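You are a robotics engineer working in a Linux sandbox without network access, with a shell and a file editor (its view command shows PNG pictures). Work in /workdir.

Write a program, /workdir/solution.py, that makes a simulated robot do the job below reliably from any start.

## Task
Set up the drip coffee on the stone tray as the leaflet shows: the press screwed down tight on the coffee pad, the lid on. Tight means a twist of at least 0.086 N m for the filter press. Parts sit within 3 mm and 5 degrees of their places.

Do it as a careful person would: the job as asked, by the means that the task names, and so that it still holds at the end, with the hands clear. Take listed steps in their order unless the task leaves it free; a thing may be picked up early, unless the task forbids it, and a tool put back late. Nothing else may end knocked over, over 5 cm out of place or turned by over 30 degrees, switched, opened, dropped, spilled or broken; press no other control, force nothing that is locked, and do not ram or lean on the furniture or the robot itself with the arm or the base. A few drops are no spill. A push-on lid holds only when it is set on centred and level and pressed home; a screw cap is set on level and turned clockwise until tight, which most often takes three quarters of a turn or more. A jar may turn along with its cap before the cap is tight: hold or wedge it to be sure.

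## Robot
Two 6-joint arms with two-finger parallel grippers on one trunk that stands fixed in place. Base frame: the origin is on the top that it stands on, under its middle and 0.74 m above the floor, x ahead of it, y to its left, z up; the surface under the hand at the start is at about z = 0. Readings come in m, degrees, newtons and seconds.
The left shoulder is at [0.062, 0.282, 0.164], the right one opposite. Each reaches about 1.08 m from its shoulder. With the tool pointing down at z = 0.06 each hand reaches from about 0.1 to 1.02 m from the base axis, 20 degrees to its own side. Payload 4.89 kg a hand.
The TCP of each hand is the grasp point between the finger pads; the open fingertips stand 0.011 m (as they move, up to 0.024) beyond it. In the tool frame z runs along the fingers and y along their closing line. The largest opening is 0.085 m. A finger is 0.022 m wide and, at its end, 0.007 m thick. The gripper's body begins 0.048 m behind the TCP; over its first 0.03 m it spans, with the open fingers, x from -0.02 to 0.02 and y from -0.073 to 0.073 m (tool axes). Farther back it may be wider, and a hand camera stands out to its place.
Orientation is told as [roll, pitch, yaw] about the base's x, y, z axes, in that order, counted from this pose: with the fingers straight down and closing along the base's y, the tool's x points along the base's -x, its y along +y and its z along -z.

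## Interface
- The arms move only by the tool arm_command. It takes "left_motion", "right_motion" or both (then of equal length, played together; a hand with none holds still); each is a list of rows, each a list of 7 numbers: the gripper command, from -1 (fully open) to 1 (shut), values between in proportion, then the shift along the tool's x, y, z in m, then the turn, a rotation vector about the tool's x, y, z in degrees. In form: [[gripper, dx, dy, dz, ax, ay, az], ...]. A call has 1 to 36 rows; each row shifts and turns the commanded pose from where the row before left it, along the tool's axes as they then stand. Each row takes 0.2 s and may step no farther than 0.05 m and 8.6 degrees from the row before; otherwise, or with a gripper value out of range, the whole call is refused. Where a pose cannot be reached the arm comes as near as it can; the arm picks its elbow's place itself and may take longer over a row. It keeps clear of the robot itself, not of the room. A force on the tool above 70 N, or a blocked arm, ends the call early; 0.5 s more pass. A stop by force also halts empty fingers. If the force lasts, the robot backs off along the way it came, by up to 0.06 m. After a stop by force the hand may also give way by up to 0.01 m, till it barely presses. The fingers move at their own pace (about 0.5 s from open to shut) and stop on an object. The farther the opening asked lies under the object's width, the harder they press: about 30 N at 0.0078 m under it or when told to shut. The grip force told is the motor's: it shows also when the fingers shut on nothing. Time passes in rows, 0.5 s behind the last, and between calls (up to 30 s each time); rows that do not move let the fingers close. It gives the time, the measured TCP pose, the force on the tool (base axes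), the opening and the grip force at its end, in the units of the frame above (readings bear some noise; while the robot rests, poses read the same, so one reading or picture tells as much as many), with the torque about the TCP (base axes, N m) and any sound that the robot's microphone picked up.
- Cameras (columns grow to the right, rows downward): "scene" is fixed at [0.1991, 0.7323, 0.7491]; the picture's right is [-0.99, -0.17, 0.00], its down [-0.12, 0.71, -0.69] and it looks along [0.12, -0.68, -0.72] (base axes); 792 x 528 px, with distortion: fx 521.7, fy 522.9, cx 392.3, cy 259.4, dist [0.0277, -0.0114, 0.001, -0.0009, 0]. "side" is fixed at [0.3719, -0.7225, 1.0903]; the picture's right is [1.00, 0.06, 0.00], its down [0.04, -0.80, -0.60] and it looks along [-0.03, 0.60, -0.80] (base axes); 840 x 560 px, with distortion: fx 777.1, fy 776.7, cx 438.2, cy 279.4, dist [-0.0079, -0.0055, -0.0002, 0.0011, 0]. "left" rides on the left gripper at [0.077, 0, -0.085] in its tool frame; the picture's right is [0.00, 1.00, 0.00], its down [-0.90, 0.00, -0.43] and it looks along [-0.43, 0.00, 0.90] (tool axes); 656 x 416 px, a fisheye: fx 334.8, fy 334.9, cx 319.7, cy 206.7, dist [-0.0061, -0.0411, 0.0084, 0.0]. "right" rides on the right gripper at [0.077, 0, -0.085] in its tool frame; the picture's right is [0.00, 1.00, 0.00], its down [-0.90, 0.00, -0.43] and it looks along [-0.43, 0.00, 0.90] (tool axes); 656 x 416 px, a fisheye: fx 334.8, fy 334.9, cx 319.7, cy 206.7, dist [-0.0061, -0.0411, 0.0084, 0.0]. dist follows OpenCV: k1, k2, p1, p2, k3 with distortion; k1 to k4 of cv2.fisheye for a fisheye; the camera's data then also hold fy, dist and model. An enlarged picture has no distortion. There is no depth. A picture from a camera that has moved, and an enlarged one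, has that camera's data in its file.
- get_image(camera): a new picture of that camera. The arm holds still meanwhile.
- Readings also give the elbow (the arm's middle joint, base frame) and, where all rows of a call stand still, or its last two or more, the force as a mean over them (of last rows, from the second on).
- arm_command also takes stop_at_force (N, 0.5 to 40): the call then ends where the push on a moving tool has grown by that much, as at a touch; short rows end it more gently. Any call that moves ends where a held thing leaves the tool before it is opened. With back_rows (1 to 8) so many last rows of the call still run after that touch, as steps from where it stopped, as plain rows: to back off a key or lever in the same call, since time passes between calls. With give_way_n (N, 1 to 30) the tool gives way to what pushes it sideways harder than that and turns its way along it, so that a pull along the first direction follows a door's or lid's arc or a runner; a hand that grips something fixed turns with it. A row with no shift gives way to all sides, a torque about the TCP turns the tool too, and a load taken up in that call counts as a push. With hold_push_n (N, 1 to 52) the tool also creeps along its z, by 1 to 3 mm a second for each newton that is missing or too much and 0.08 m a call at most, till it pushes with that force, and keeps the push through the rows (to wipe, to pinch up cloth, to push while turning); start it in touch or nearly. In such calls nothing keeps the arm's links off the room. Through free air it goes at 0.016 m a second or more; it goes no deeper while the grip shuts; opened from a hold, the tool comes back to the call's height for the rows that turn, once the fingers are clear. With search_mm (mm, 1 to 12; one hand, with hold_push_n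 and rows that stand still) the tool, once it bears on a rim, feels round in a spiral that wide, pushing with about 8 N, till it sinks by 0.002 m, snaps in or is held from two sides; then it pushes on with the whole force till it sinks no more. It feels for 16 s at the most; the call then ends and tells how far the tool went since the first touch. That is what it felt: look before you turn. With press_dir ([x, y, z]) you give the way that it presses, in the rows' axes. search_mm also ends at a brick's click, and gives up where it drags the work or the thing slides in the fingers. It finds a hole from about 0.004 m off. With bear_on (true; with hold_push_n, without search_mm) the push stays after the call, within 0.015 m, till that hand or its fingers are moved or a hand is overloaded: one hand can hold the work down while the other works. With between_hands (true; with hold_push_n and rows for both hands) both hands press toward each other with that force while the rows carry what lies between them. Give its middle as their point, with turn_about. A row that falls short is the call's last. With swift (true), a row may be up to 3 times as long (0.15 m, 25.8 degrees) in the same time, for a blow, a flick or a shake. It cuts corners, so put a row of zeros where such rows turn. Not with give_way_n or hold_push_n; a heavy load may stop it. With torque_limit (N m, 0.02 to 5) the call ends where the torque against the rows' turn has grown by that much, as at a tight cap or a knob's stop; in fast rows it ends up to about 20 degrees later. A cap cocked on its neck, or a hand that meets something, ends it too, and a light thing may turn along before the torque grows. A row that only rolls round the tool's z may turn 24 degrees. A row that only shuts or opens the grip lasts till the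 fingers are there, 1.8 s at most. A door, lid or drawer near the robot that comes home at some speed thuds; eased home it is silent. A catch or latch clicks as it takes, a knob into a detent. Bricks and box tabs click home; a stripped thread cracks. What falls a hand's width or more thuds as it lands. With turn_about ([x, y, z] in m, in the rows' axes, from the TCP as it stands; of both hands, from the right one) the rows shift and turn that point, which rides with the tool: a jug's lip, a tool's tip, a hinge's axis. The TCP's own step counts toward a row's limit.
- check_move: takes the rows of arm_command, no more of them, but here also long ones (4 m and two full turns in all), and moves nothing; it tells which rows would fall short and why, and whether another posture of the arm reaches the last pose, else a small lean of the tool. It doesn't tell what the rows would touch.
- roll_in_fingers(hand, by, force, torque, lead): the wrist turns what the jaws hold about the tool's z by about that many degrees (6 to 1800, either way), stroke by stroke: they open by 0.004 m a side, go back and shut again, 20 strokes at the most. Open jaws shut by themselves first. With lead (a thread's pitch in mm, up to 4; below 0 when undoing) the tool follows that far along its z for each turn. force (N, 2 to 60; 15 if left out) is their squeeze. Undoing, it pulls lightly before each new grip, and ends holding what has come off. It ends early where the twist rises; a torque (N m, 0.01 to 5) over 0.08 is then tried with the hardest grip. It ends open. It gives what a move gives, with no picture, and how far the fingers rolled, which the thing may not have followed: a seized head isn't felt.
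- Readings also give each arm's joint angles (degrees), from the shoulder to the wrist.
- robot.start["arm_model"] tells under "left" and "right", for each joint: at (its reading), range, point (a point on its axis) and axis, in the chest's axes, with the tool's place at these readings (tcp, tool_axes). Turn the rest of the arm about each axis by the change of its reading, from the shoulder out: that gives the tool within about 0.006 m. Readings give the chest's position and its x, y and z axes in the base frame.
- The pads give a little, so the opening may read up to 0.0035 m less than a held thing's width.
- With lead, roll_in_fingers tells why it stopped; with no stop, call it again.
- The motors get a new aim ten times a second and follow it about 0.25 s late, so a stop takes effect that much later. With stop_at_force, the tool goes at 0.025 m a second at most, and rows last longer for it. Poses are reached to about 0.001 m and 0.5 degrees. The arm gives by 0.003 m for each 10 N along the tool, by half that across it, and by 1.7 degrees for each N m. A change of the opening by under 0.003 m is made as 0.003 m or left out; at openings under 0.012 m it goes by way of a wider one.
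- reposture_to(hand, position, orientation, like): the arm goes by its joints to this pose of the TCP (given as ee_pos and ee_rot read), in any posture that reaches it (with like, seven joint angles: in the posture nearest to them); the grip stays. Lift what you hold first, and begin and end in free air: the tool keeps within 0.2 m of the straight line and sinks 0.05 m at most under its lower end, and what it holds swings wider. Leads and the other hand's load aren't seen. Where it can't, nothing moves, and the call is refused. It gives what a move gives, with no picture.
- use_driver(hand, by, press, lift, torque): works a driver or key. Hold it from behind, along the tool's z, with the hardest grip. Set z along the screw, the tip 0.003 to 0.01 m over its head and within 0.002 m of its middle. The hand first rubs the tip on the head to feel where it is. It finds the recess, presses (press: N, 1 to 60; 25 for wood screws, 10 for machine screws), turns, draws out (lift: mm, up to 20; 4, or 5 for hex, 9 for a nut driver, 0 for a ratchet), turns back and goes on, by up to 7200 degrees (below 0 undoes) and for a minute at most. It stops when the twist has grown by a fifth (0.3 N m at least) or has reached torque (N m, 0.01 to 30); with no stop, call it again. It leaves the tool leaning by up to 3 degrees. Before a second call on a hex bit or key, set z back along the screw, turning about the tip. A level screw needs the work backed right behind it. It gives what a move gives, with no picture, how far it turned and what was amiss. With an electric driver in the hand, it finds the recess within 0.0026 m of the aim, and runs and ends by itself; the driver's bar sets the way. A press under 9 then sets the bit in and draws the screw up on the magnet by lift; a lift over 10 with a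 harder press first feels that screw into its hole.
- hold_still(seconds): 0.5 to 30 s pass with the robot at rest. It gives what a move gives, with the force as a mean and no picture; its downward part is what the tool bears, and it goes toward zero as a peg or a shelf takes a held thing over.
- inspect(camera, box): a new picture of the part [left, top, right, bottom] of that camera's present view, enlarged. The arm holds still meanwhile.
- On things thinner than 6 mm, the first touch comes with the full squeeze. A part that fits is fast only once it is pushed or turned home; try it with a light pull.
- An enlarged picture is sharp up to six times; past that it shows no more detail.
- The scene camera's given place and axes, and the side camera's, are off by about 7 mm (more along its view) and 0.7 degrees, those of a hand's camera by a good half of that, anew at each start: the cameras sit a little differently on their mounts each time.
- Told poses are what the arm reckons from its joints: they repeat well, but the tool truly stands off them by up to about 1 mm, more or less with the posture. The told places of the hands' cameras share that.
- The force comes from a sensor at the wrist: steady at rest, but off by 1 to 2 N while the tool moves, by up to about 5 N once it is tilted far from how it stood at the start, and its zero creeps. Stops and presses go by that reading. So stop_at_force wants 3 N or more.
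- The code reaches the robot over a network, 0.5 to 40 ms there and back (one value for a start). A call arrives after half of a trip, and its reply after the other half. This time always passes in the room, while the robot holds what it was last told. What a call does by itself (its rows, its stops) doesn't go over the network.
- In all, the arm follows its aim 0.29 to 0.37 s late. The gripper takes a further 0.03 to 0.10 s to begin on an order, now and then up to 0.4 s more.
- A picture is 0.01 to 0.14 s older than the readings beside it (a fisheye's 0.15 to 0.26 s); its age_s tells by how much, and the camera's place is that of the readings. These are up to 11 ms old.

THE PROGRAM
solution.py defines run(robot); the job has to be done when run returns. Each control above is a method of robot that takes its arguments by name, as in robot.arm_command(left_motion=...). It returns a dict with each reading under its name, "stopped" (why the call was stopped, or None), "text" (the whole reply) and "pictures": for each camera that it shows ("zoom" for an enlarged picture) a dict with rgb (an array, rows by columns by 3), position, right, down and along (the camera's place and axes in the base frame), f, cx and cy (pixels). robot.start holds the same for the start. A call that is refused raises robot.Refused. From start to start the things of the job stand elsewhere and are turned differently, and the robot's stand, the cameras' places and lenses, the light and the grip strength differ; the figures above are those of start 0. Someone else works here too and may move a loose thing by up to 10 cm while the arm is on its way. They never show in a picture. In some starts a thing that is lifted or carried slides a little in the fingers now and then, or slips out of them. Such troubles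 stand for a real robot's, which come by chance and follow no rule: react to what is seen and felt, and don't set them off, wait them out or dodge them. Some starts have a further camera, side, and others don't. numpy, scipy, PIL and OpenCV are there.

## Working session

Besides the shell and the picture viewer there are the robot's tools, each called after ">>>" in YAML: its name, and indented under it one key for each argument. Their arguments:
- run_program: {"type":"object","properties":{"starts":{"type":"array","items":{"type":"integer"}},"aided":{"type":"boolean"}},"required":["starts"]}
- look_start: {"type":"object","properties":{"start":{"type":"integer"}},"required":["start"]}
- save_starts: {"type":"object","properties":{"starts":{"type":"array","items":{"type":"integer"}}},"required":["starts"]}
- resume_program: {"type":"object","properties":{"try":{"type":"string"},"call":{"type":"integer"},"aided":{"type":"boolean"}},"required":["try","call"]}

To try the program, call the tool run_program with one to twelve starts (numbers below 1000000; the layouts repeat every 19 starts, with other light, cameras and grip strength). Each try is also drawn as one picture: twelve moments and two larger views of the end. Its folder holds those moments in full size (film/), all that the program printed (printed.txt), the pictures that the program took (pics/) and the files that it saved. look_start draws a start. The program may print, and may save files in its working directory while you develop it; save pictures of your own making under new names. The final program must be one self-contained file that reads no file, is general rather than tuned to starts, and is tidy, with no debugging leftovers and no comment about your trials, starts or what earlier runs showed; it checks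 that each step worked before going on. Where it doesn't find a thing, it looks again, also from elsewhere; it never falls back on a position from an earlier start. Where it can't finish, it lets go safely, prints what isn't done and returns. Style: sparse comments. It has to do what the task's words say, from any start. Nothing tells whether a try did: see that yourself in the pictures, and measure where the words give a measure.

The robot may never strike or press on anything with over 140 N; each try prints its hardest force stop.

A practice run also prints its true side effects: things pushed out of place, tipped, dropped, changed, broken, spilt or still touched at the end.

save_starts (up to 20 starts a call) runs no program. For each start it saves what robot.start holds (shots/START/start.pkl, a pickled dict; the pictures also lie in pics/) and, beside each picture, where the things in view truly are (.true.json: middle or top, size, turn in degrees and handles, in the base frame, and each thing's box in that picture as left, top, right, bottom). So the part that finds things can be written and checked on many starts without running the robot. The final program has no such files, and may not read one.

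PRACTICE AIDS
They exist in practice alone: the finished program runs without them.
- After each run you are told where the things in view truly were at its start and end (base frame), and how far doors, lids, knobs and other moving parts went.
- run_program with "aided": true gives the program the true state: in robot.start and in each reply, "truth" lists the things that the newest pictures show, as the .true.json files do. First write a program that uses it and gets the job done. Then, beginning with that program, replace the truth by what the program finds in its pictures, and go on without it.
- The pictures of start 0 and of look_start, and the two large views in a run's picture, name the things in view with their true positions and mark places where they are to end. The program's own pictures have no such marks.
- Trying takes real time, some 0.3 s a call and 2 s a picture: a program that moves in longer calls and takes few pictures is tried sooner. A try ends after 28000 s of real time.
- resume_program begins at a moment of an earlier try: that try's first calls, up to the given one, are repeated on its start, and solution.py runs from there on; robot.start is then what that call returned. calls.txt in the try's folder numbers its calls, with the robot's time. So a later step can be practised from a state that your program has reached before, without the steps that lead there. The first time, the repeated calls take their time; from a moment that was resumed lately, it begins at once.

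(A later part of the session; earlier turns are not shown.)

View /workdir/v/scene0.png

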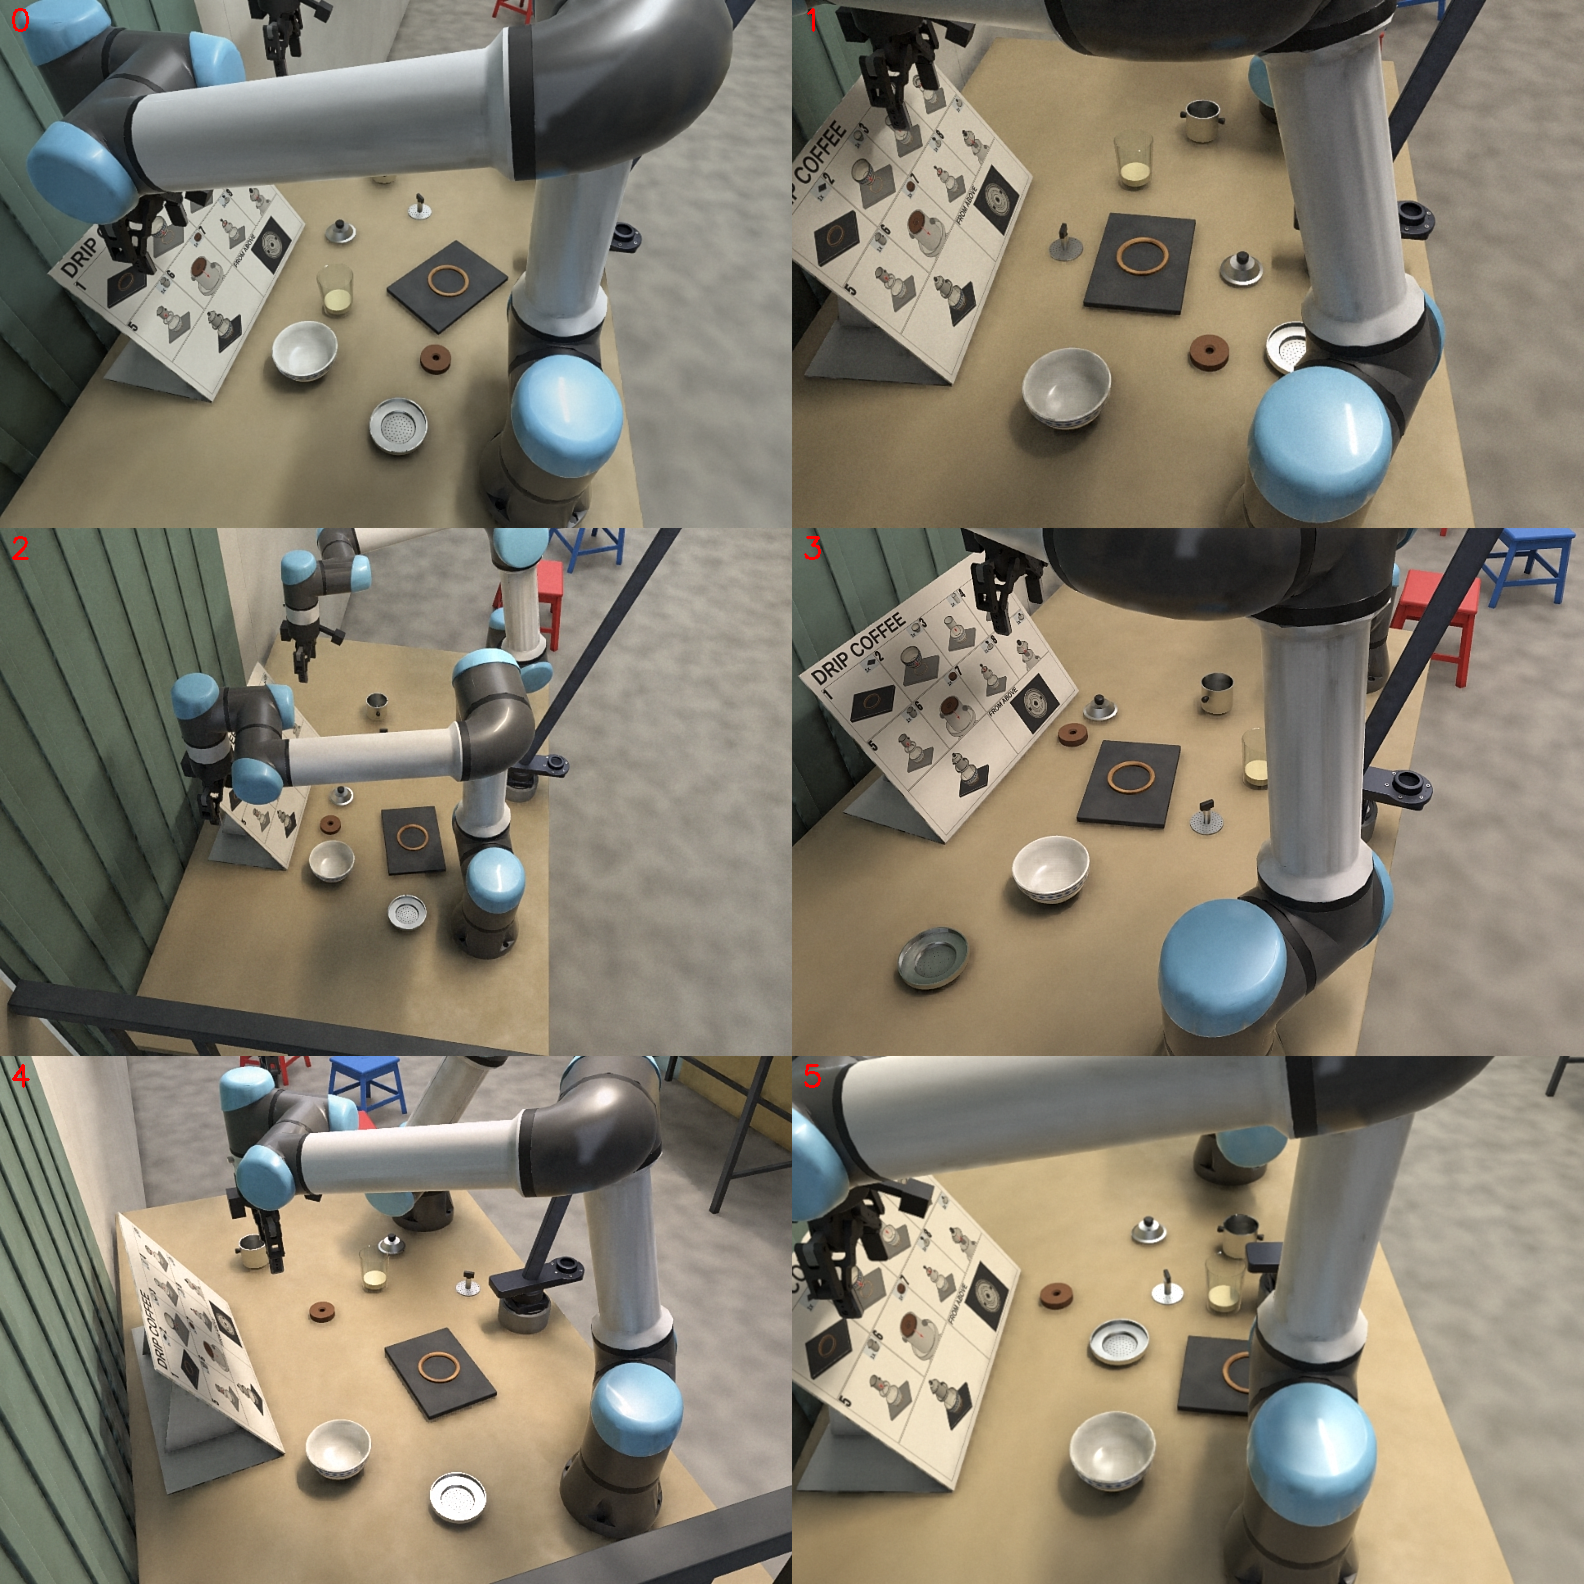

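View /workdir/v/scene1.png

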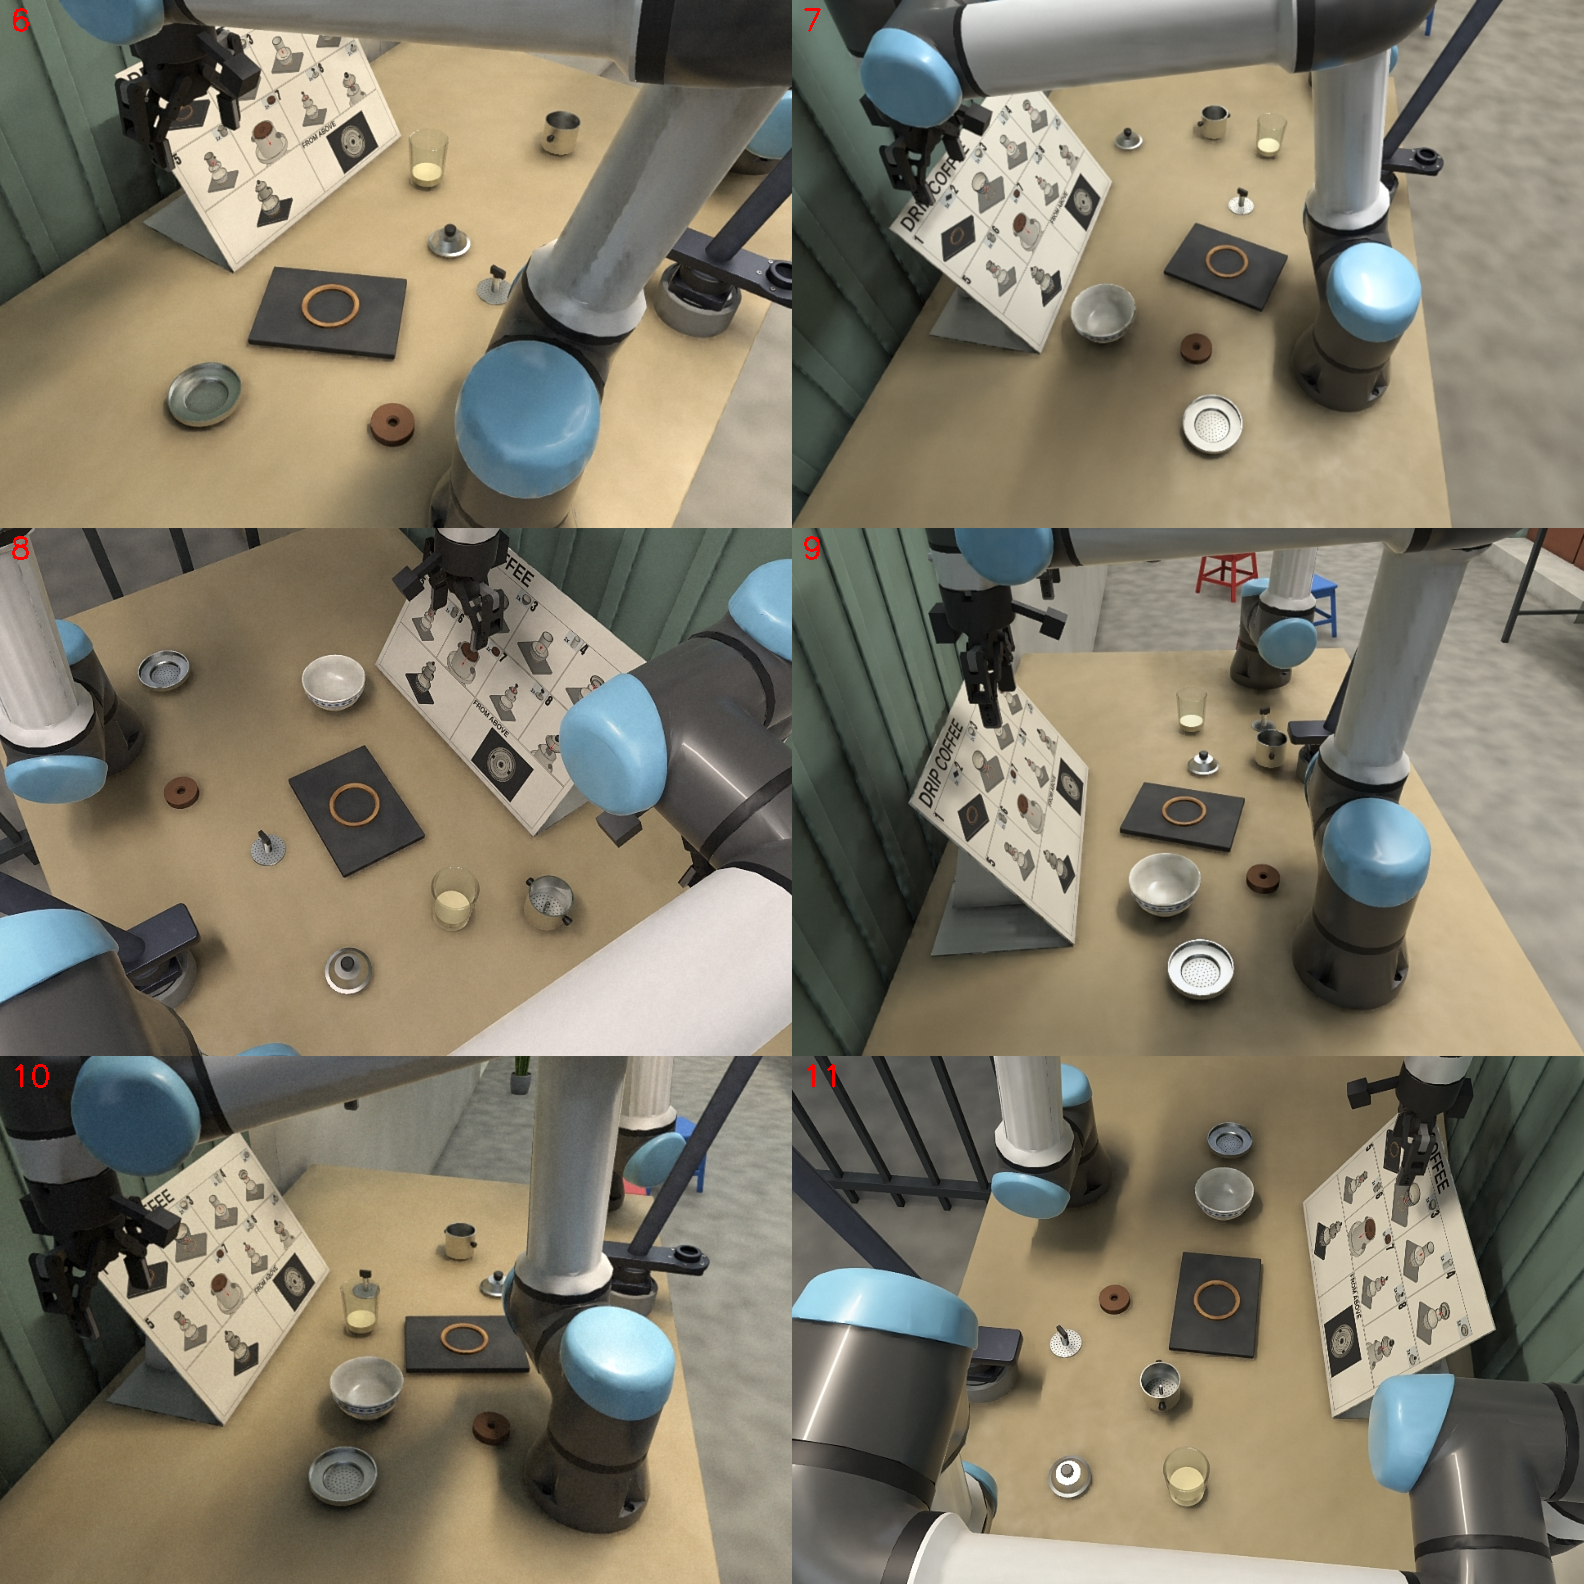

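View /workdir/v/scene2.png

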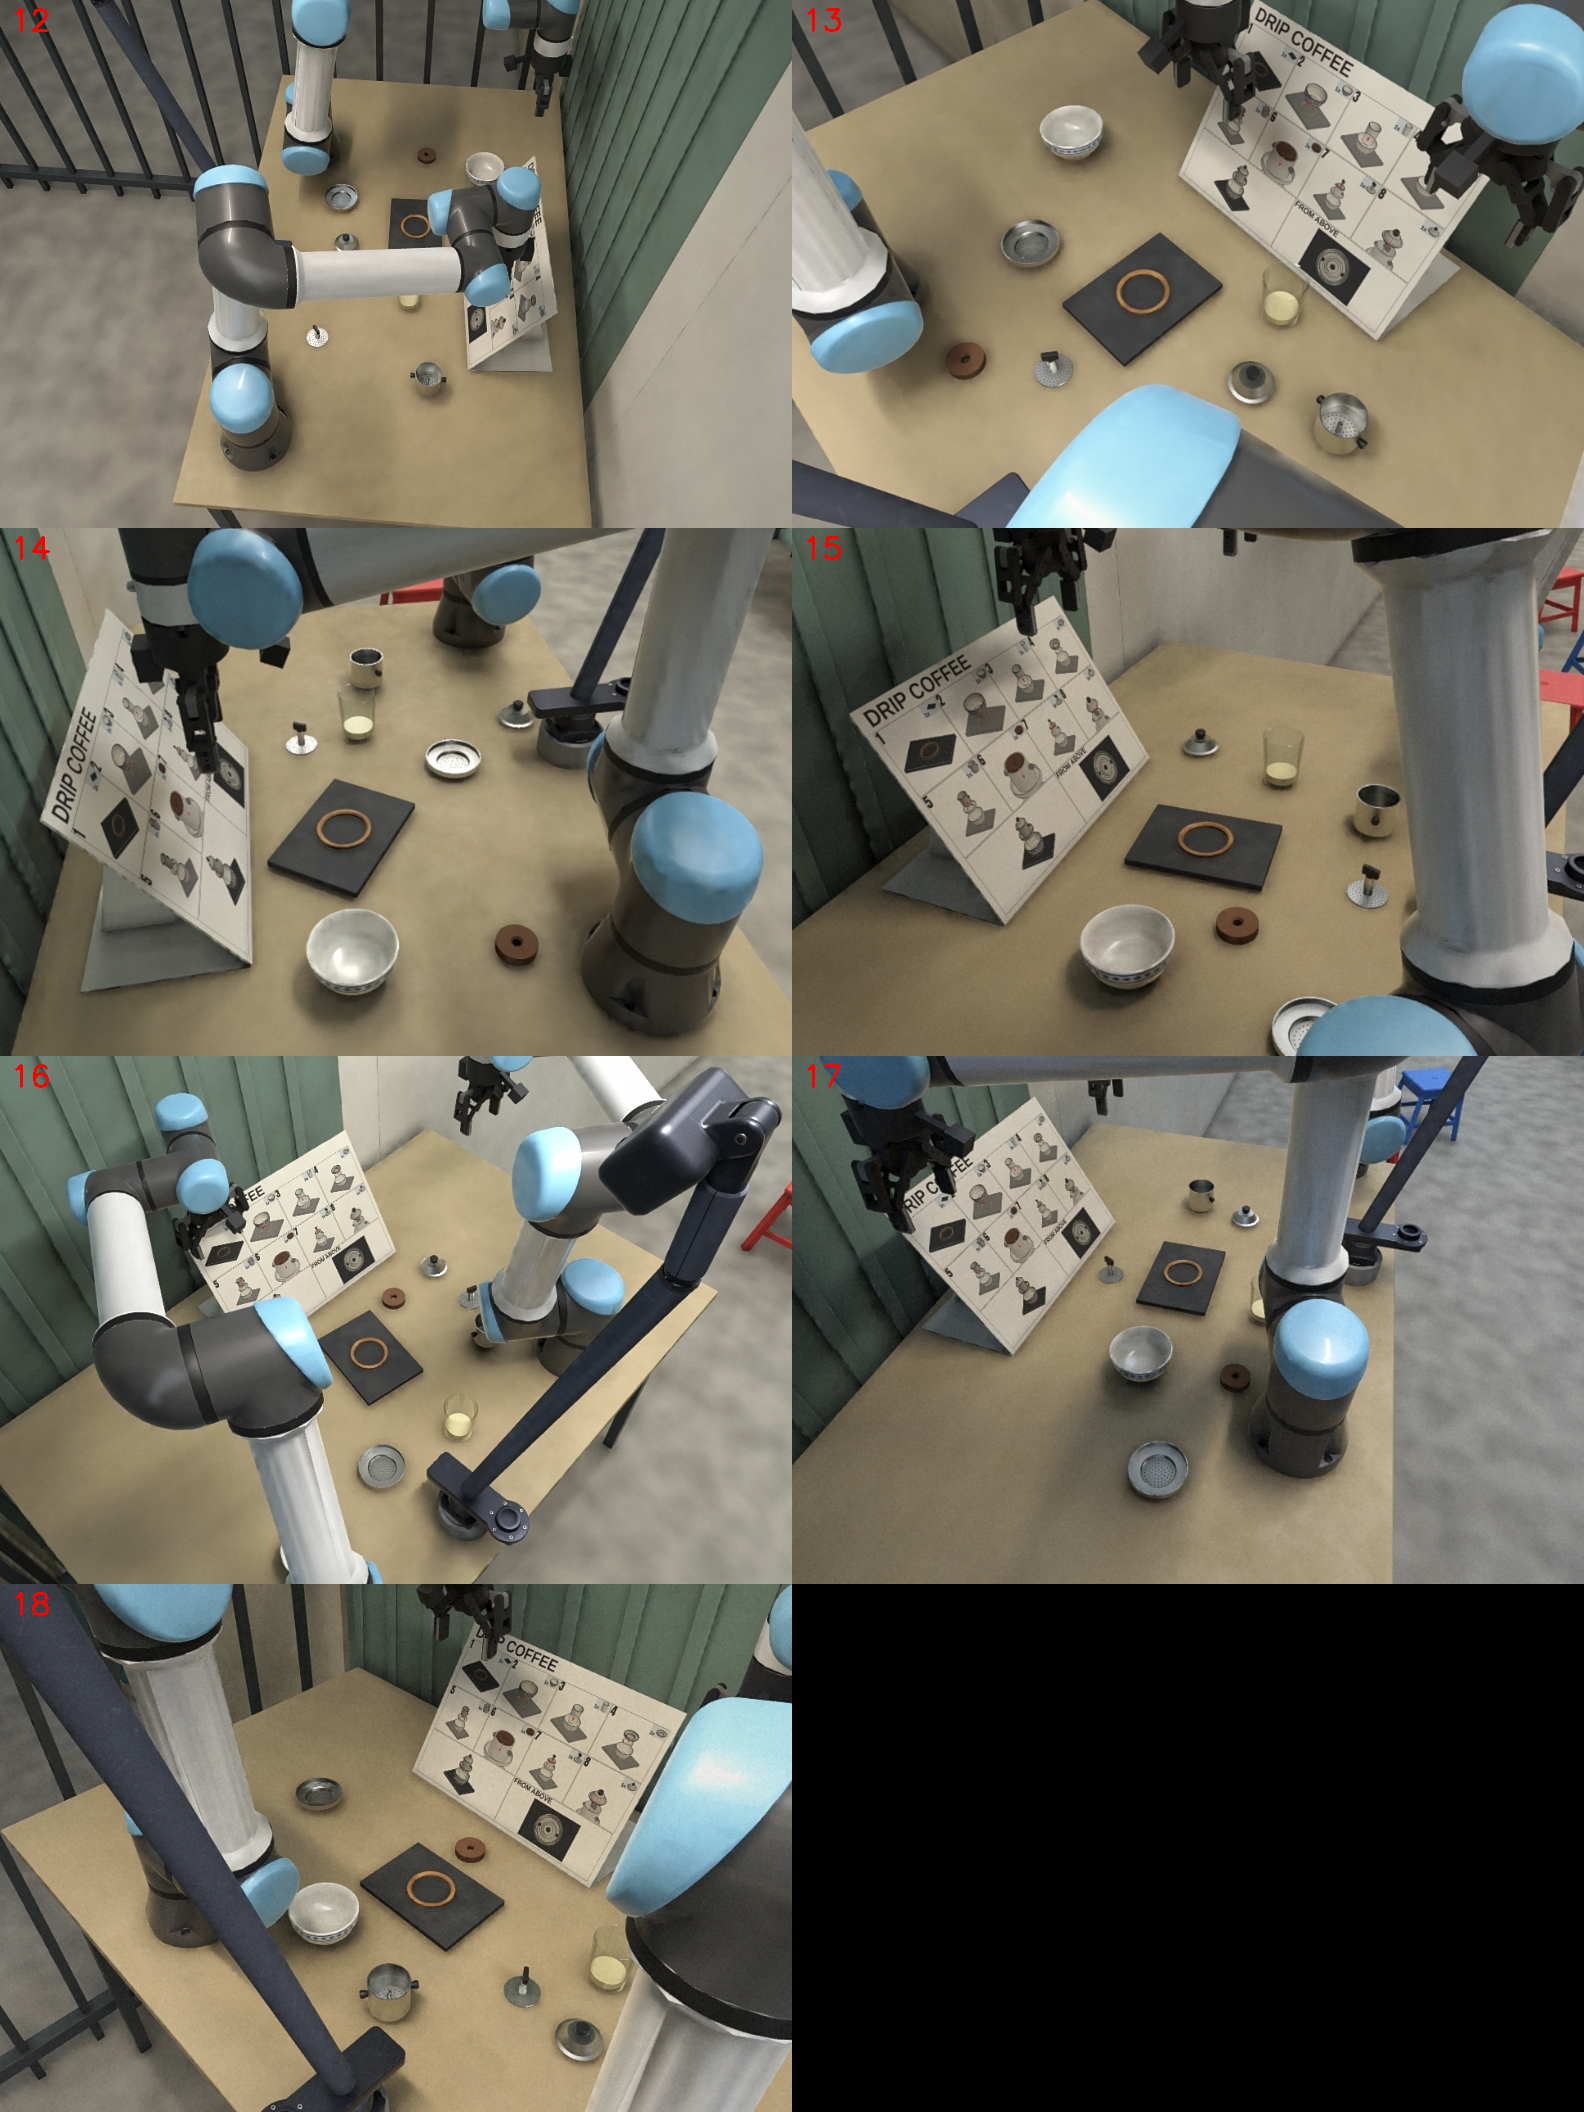

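```bash
cd /workdir; cat > solution.py <<'E'
import numpy as np, cv2
def run(robot):
    for t in robot.start['truth']: print(t)
    r=robot.inspect(camera='scene',box=[410,30,690,310])
    print(r['text']); print({k:v for k,v in r['pictures']['zoom'].items() if k!='rgb'}, r['pictures']['zoom']['rgb'].shape)
    for b in ([440,60,570,190],[550,90,680,220],[410,110,540,240],[510,160,650,300],[340,360,440,460],[480,360,620,490],[270,170,370,250],[280,280,380,380]):
        robot.inspect(camera='scene',box=b)
E
```

```text
(no output)
```

>>> run_program:
  starts: [18]
  aided: true

```text
start 18: the program ran to its end; ended at 0 s after 9 calls; force stops 0; side effects: none; picture: runs/002_start18/film.png
truly, at the start (base frame, m): stone tray middle [0.341, 0.186, 0.01], turned -90.0 degrees; warming bowl middle [0.176, 0.251, 0.025], turned 146.0 degrees; coffee glass middle [0.401, -0.097, 0.043], turned -17.0 degrees; filter plate middle [0.372, 0.502, 0.009], turned 72.0 degrees; filter chamber middle [0.15, 0.084, 0.029], turned -32.0 degrees; coffee pad middle [0.462, 0.21, 0.007], turned 162.0 degrees; filter lid middle [0.29, -0.128, 0.019], turned -115.0 degrees; filter press middle [0.3, -0.028, 0.023], turned 35.0 degrees; leaflet middle [0.639, 0.223, 0.133], turned -93.0 degrees
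truly, at the end (base frame, m): stone tray middle [0.341, 0.186, 0.01], turned -90.0 degrees; warming bowl middle [0.176, 0.251, 0.025], turned 146.0 degrees; coffee glass middle [0.401, -0.097, 0.043], turned -17.0 degrees; filter plate middle [0.372, 0.502, 0.009], turned 72.0 degrees; filter chamber middle [0.15, 0.084, 0.029], turned -32.0 degrees; coffee pad middle [0.462, 0.21, 0.007], turned 162.0 degrees; filter lid middle [0.29, -0.128, 0.019], turned -115.0 degrees; filter press middle [0.3, -0.028, 0.023], turned 35.0 degrees; leaflet middle [0.639, 0.223, 0.133], turned -93.0 degrees
{'name': 'stone tray', 'centre': [0.341, 0.186, 0.01], 'size': [0.19, 0.136, 0.02], 'yaw': -90.0, 'tilt': 0, 'foot_top_z': [0.0, 0.02]}
{'name': 'warming bowl', 'centre': [0.176, 0.251, 0.025], 'size': [0.104, 0.101, 0.05], 'yaw': 146.0, 'tilt': 0, 'foot_top_z': [0.0, 0.05]}
{'name': 'coffee glass', 'centre': [0.401, -0.097, 0.043], 'size': [0.063, 0.063, 0.085], 'yaw': -17.0, 'tilt': 0, 'foot_top_z': [0.0, 0.085]}
{'name': 'filter plate', 'centre': [0.372, 0.502, 0.009], 'size': [0.086, 0.086, 0.018], 'yaw': 72.0, 'tilt': 0, 'foot_top_z': [0.0, 0.018]}
{'name': 'filter chamber', 'centre': [0.15, 0.084, 0.029], 'size': [0.08, 0.06, 0.058], 'yaw': -32.0, 'tilt': 0, 'foot_top_z': [0.0, 0.058]}
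{'name': 'coffee pad', 'centre': [0.462, 0.21, 0.007], 'size': [0.051, 0.048, 0.014], 'yaw': 162.0, 'tilt': 0, 'foot_top_z': [0.0, 0.014]}
{'name': 'filter lid', 'centre': [0.29, -0.128, 0.019], 'size': [0.062, 0.062, 0.037], 'yaw': -115.0, 'tilt': 0, 'foot_top_z': [0.0, 0.037]}
{'name': 'filter press', 'centre': [0.3, -0.028, 0.023], 'size': [0.052, 0.049, 0.045], 'yaw': 35.0, 'tilt': 0, 'foot_top_z': [0.0, 0.045]}
{'name': 'leaflet', 'centre': [0.639, 0.223, 0.133], 'size': [0.42, 0.193, 0.265], 'yaw': -93.0, 'tilt': 0, 'foot_top_z': [0.0, 0.265]}
1.88 times; it has an f, cx and cy of its own
{'position': array([-0.2263, -0.3086,  0.7934]), 'right': array([ 0.7192, -0.6948,  0.    ]), 'down': array([-0.4703, -0.4868, -0.7361]), 'along': array([ 0.5115,  0.5294, -0.6768]), 'f': 1287.4, 'cx': 100.9, 'cy': 428.9, 'age_s': 0.123} (524, 792, 3)
```

```bash
cd /workdir; ls -R runs/002_start18; cat runs/002_start18/calls.txt; python3 -c "
import cv2,numpy as np,glob
fs=sorted(glob.glob('runs/002_start18/pics/*zoom*.png'))
print(fs)
ims=[cv2.resize(cv2.imread(f),(792,524)) for f in fs]
cv2.imwrite('v/a.png',np.vstack([np.hstack(ims[1:3]),np.hstack(ims[3:5])]))
cv2.imwrite('v/b.png',np.vstack([np.hstack(ims[5:7]),np.hstack(ims[7:9])]))
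"
```

```text
runs/002_start18:
calls.txt
film
film.png
pics
printed.txt
solution.py

runs/002_start18/film:
00_0s.png
01_0s.png
02_0s.png
03_0s.png
04_0s.png
05_0s.png
06_0s.png
07_0s.png
08_0s.png
09_0s.png
10_0s.png
11_0s.png

runs/002_start18/pics:
000_left.json
000_left.png
000_right.json
000_right.png
000_scene.json
000_scene.png
000_side.json
000_side.png
001_zoom.json
001_zoom.png
002_zoom.json
002_zoom.png
003_zoom.json
003_zoom.png
004_zoom.json
004_zoom.png
005_zoom.json
005_zoom.png
006_zoom.json
006_zoom.png
007_zoom.json
007_zoom.png
008_zoom.json
008_zoom.png
009_zoom.json
009_zoom.png
1 0.1 s inspect
2 0.1 s inspect
3 0.1 s inspect
4 0.1 s inspect
5 0.2 s inspect
6 0.2 s inspect
7 0.2 s inspect
8 0.2 s inspect
9 0.3 s inspect
['runs/002_start18/pics/001_zoom.png', 'runs/002_start18/pics/002_zoom.png', 'runs/002_start18/pics/003_zoom.png', 'runs/002_start18/pics/004_zoom.png', 'runs/002_start18/pics/005_zoom.png', 'runs/002_start18/pics/006_zoom.png', 'runs/002_start18/pics/007_zoom.png', 'runs/002_start18/pics/008_zoom.png', 'runs/002_start18/pics/009_zoom.png']
```

View /workdir/v/a.png

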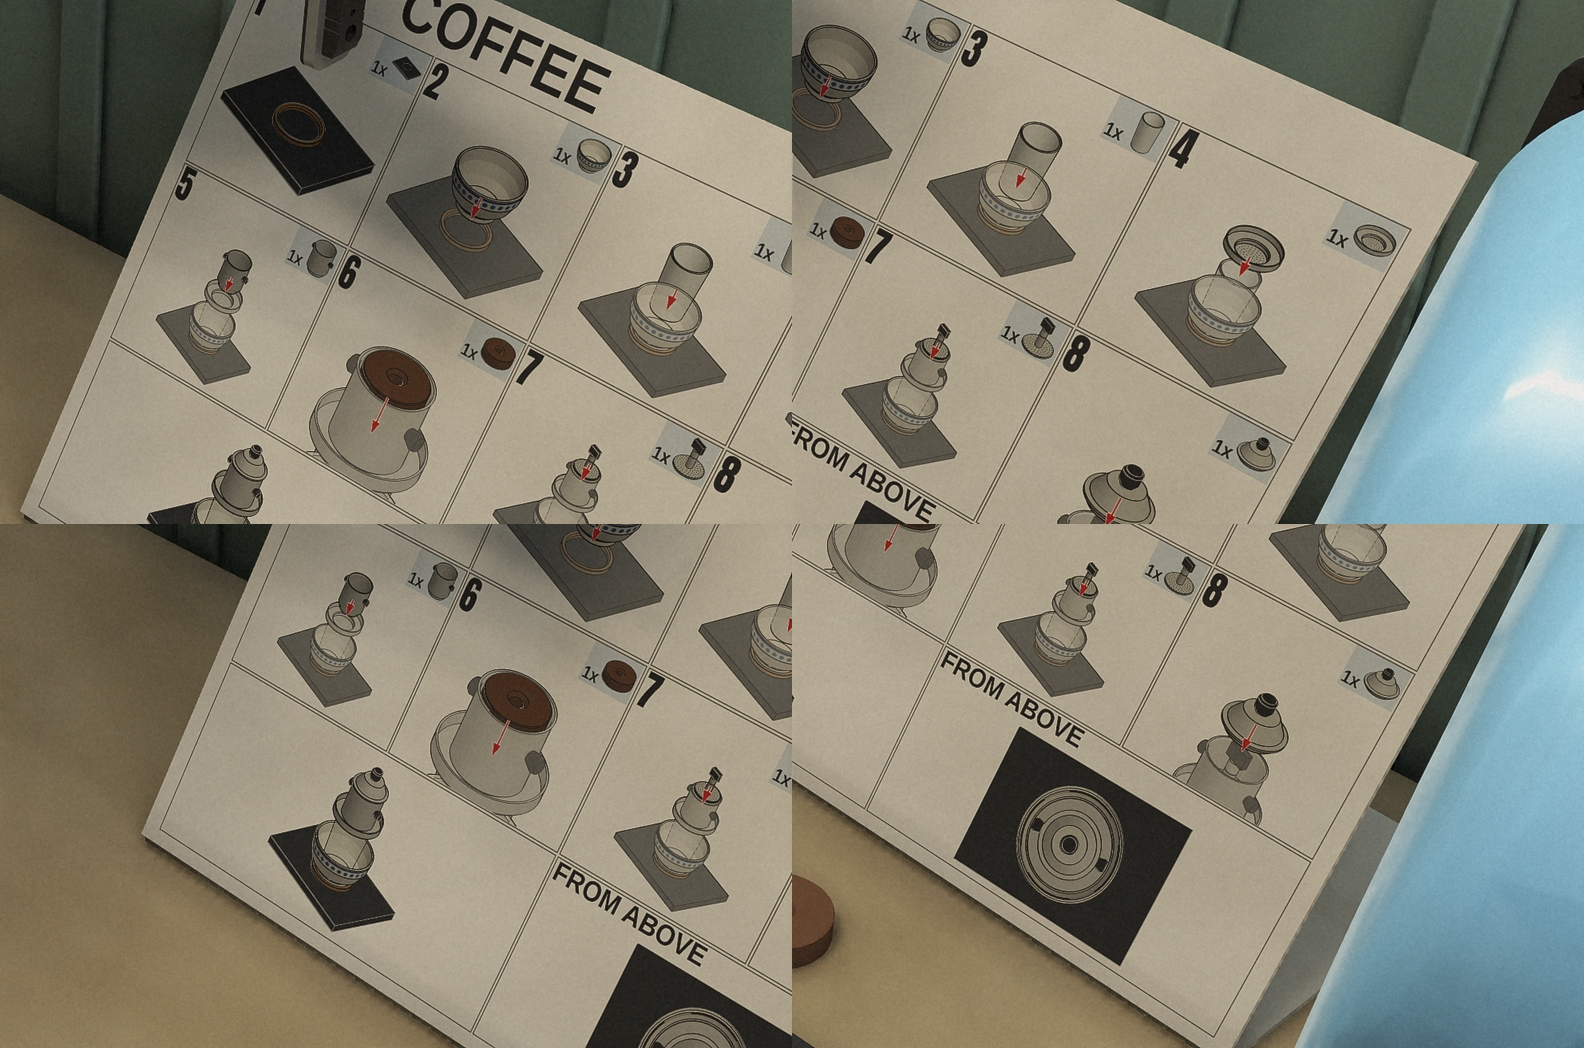

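View /workdir/v/b.png

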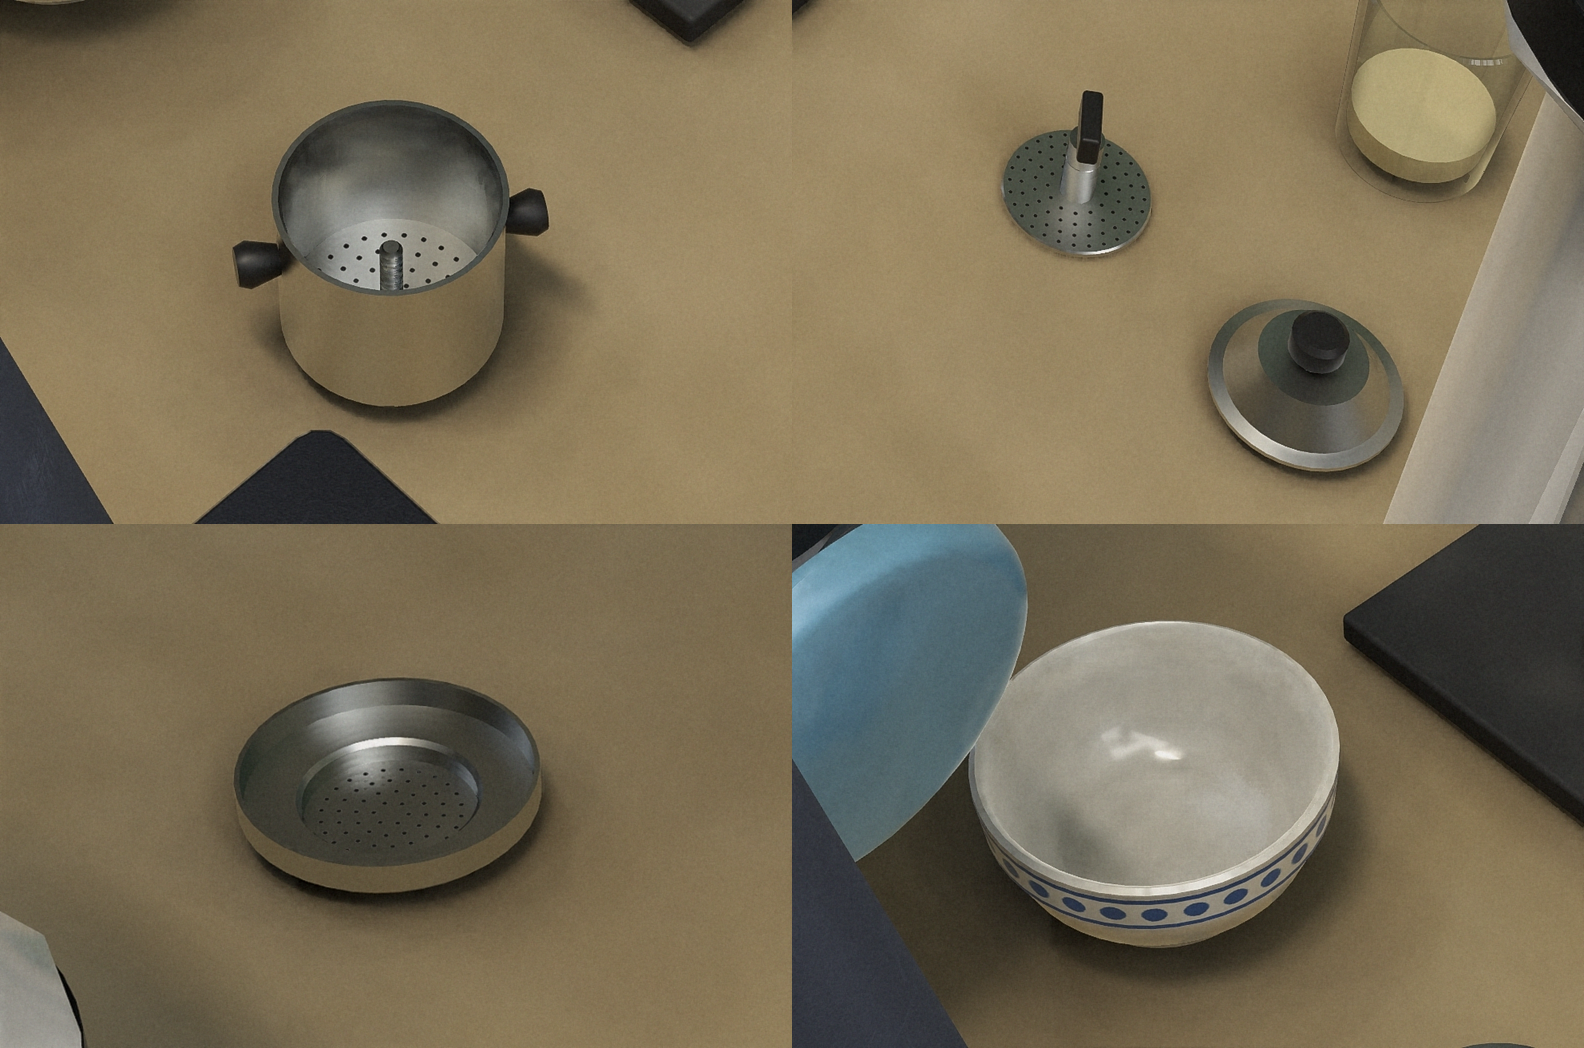

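View /workdir/runs/002_start18/film.png

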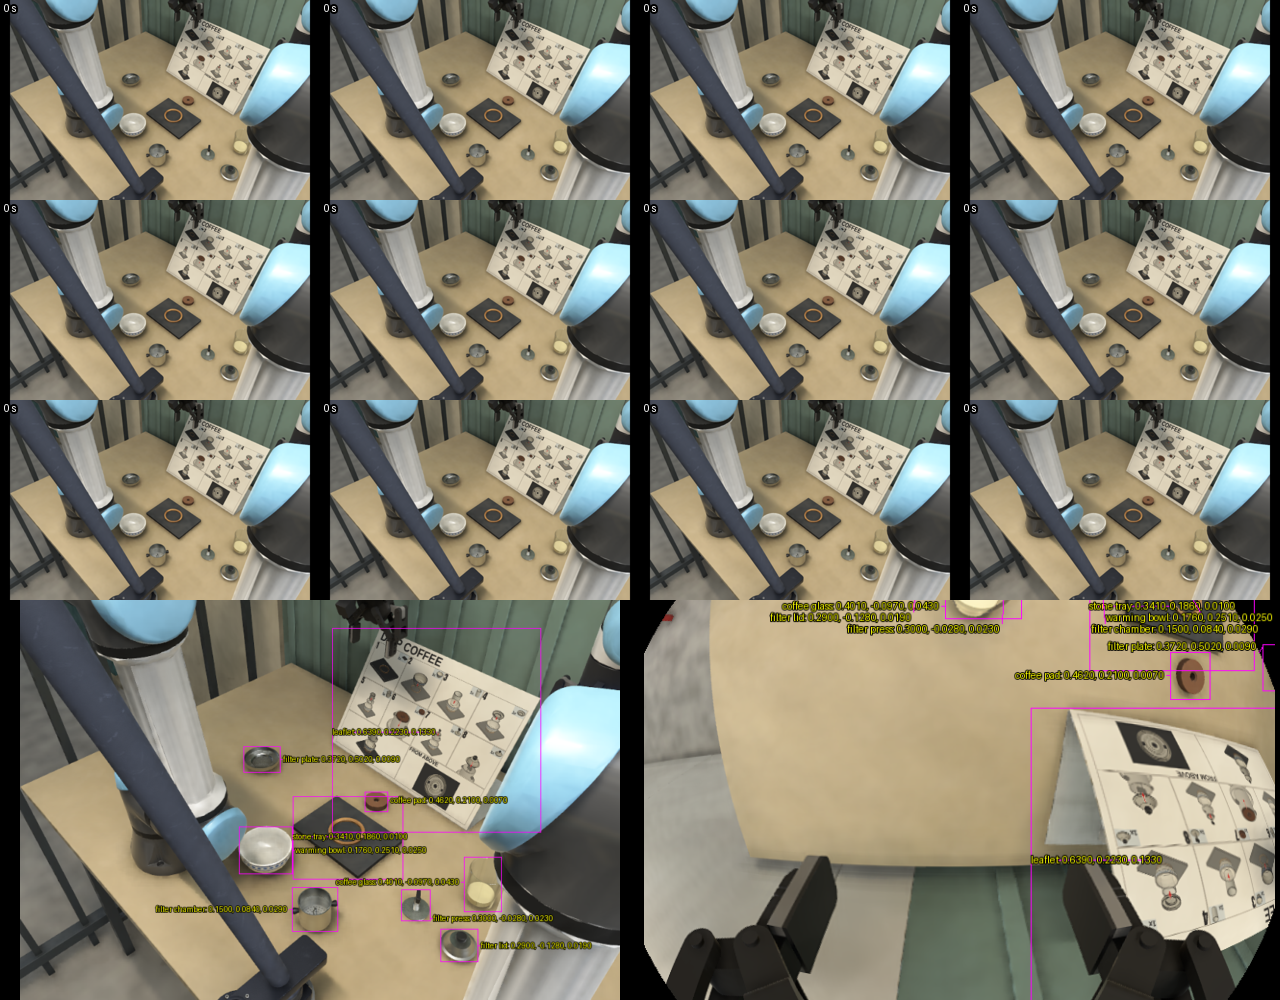

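```bash
cd /workdir; mkdir -p dev; cat > dev/lib0.py <<'E'
import numpy as np, cv2, pickle, time
from scipy.spatial.transform import Rotation as Rot
R0=np.diag([-1.,1,-1])
def rz(a): return Rot.from_euler('z',a,degrees=True).as_matrix()
def ry(a): return Rot.from_euler('y',a,degrees=True).as_matrix()
def rx(a): return Rot.from_euler('x',a,degrees=True).as_matrix()
def down(yaw,pitch=0,roll=0): return rz(yaw)@R0@ry(pitch)@rx(roll)
def gcmd(w): return float(np.clip(1-2*w/0.085,-1,1))
class Bot:
    def __init__(s,robot):
        s.r=robot; s.last=robot.start; s.g={'left':-1.,'right':-1.}; s.truth={}; s.note(robot.start)
    def note(s,r):
        if 'left_ee_pos' in r: s.last=r
        for t in r.get('truth',[]): s.truth[t['name']]=t
        return r
    def pose(s,h):
        return np.array(s.last[h+'_ee_pos']),Rot.from_euler('xyz',s.last[h+'_ee_rot'],degrees=True).as_matrix()@R0
    def rows(s,h,way,step=0.04,ang=8,g=None):
        p,R=s.pose(h); rows=[]; g=s.g[h] if g is None else g
        for q,Q in way:
            q=np.array(q,float); Q=R if Q is None else Q
            rv=Rot.from_matrix(R.T@Q).as_rotvec(degrees=True)
            n=int(max(1,np.ceil(np.linalg.norm(q-p)/step),np.ceil(np.linalg.norm(rv)/ang)))
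            d=(q-p)/n; S=Rot.from_rotvec(rv/n,degrees=True).as_matrix()
            for i in range(n):
                rows.append([g,*map(float,R.T@d),*map(float,rv/n)]); R=R@S
            p=q
        return rows
    def move(s,h,way,step=0.04,ang=8,**kw):
        rows=s.rows(h,way,step,ang)
        for i in range(0,len(rows),36):
            r=s.note(s.r.arm_command(**{h+'_motion':rows[i:i+36]},**kw))
            if r['stopped']: print('  stopped',r['stopped']); break
        return r
    def go(s,h,p,R=None,**kw): return s.move(h,[(p,R)],**kw)
    def grip(s,h,w,n=1):
        s.g[h]=gcmd(w)
        return s.note(s.r.arm_command(**{h+'_motion':[[s.g[h],0,0,0,0,0,0]]*n}))
    def say(s,h,tag=''):
        r=s.last
        print(tag,h,'t',r['time_s'],r[h+'_ee_pos'],r[h+'_ee_rot'],'F',r[h+'_wrist_force'],'T',r[h+'_torque'],'w',r[h+'_gripper_width'],r[h+'_grip_force'],'q',r[h+'_joint angles'])
CAMP=np.array([0.077,0,-0.085]); CAMA=np.array([-0.43,0,0.9028])
def lookpose(c,dist,R):
    return np.array(c)-R@(CAMP+CAMA*dist),R
def proj(pic,P):
    d=np.asarray(P)-pic['position']; x,y,z=d@pic['right'],d@pic['down'],d@pic['along']
    if pic.get('model')=='fisheye':
        r=np.hypot(x,y); th=np.arctan2(r,z); k=pic['dist']
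        td=th*(1+k[0]*th**2+k[1]*th**4+k[2]*th**6+k[3]*th**8); s=td/np.maximum(r,1e-9)
        return np.stack([pic['cx']+pic['f']*x*s,pic['cy']+pic['fy']*y*s],-1)
    return np.stack([pic['cx']+pic['f']*x/z,pic['cy']+pic.get('fy',pic['f'])*y/z],-1)
E
cat dev/lib0.py > solution.py; cat >> solution.py <<'E'
def run(robot):
    b=Bot(robot)
    T={k:np.array(v['centre']) for k,v in b.truth.items()}
    r=b.go('right',[0.45,-0.45,0.35],down(0)); print(r['text']); print(r.keys(), r['pictures'].keys())
    r=b.go('left',[0.33,0.2,0.35],down(0)); b.say('left')
    r=robot.get_image(camera='left'); print(r['text']); print(r.keys(), r['pictures'].keys())
    r=robot.inspect(camera='left',box=[0,0,656,416]) if 0 else None
    r=robot.check_move(left_motion=[[-1,0,0,0.2,0,0,0],[-1,0.3,0.2,0,0,0,0]]); print(r)
    for n,h in [('stone tray','left'),('warming bowl','left'),('coffee pad','left'),('filter plate','left'),('filter chamber','left'),('coffee glass','right'),('filter press','right'),('filter lid','right')]:
        if h=='right' and n=='coffee glass': b.go('left',[0.45,0.5,0.35],down(0))
        for yaw,pitch,dist in [(-50,25.5,0.22),(-50,0,0.25)] if h=='left' else [(50,25.5,0.22),(50,0,0.25)]:
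            p,R=lookpose(T[n],dist,down(yaw,pitch))
            b.go(h,p,R); b.say(h,n)
            w=90 if n in('stone tray','warming bowl') else 75
            r=robot.inspect(camera=h,box=[320-w*1.577,207-w,320+w*1.577,207+w])
            print(r['text'],{k:v for k,v in r['pictures']['zoom'].items() if k!='rgb'},r['pictures']['zoom']['rgb'].shape)
E
```

```text
(no output)
```

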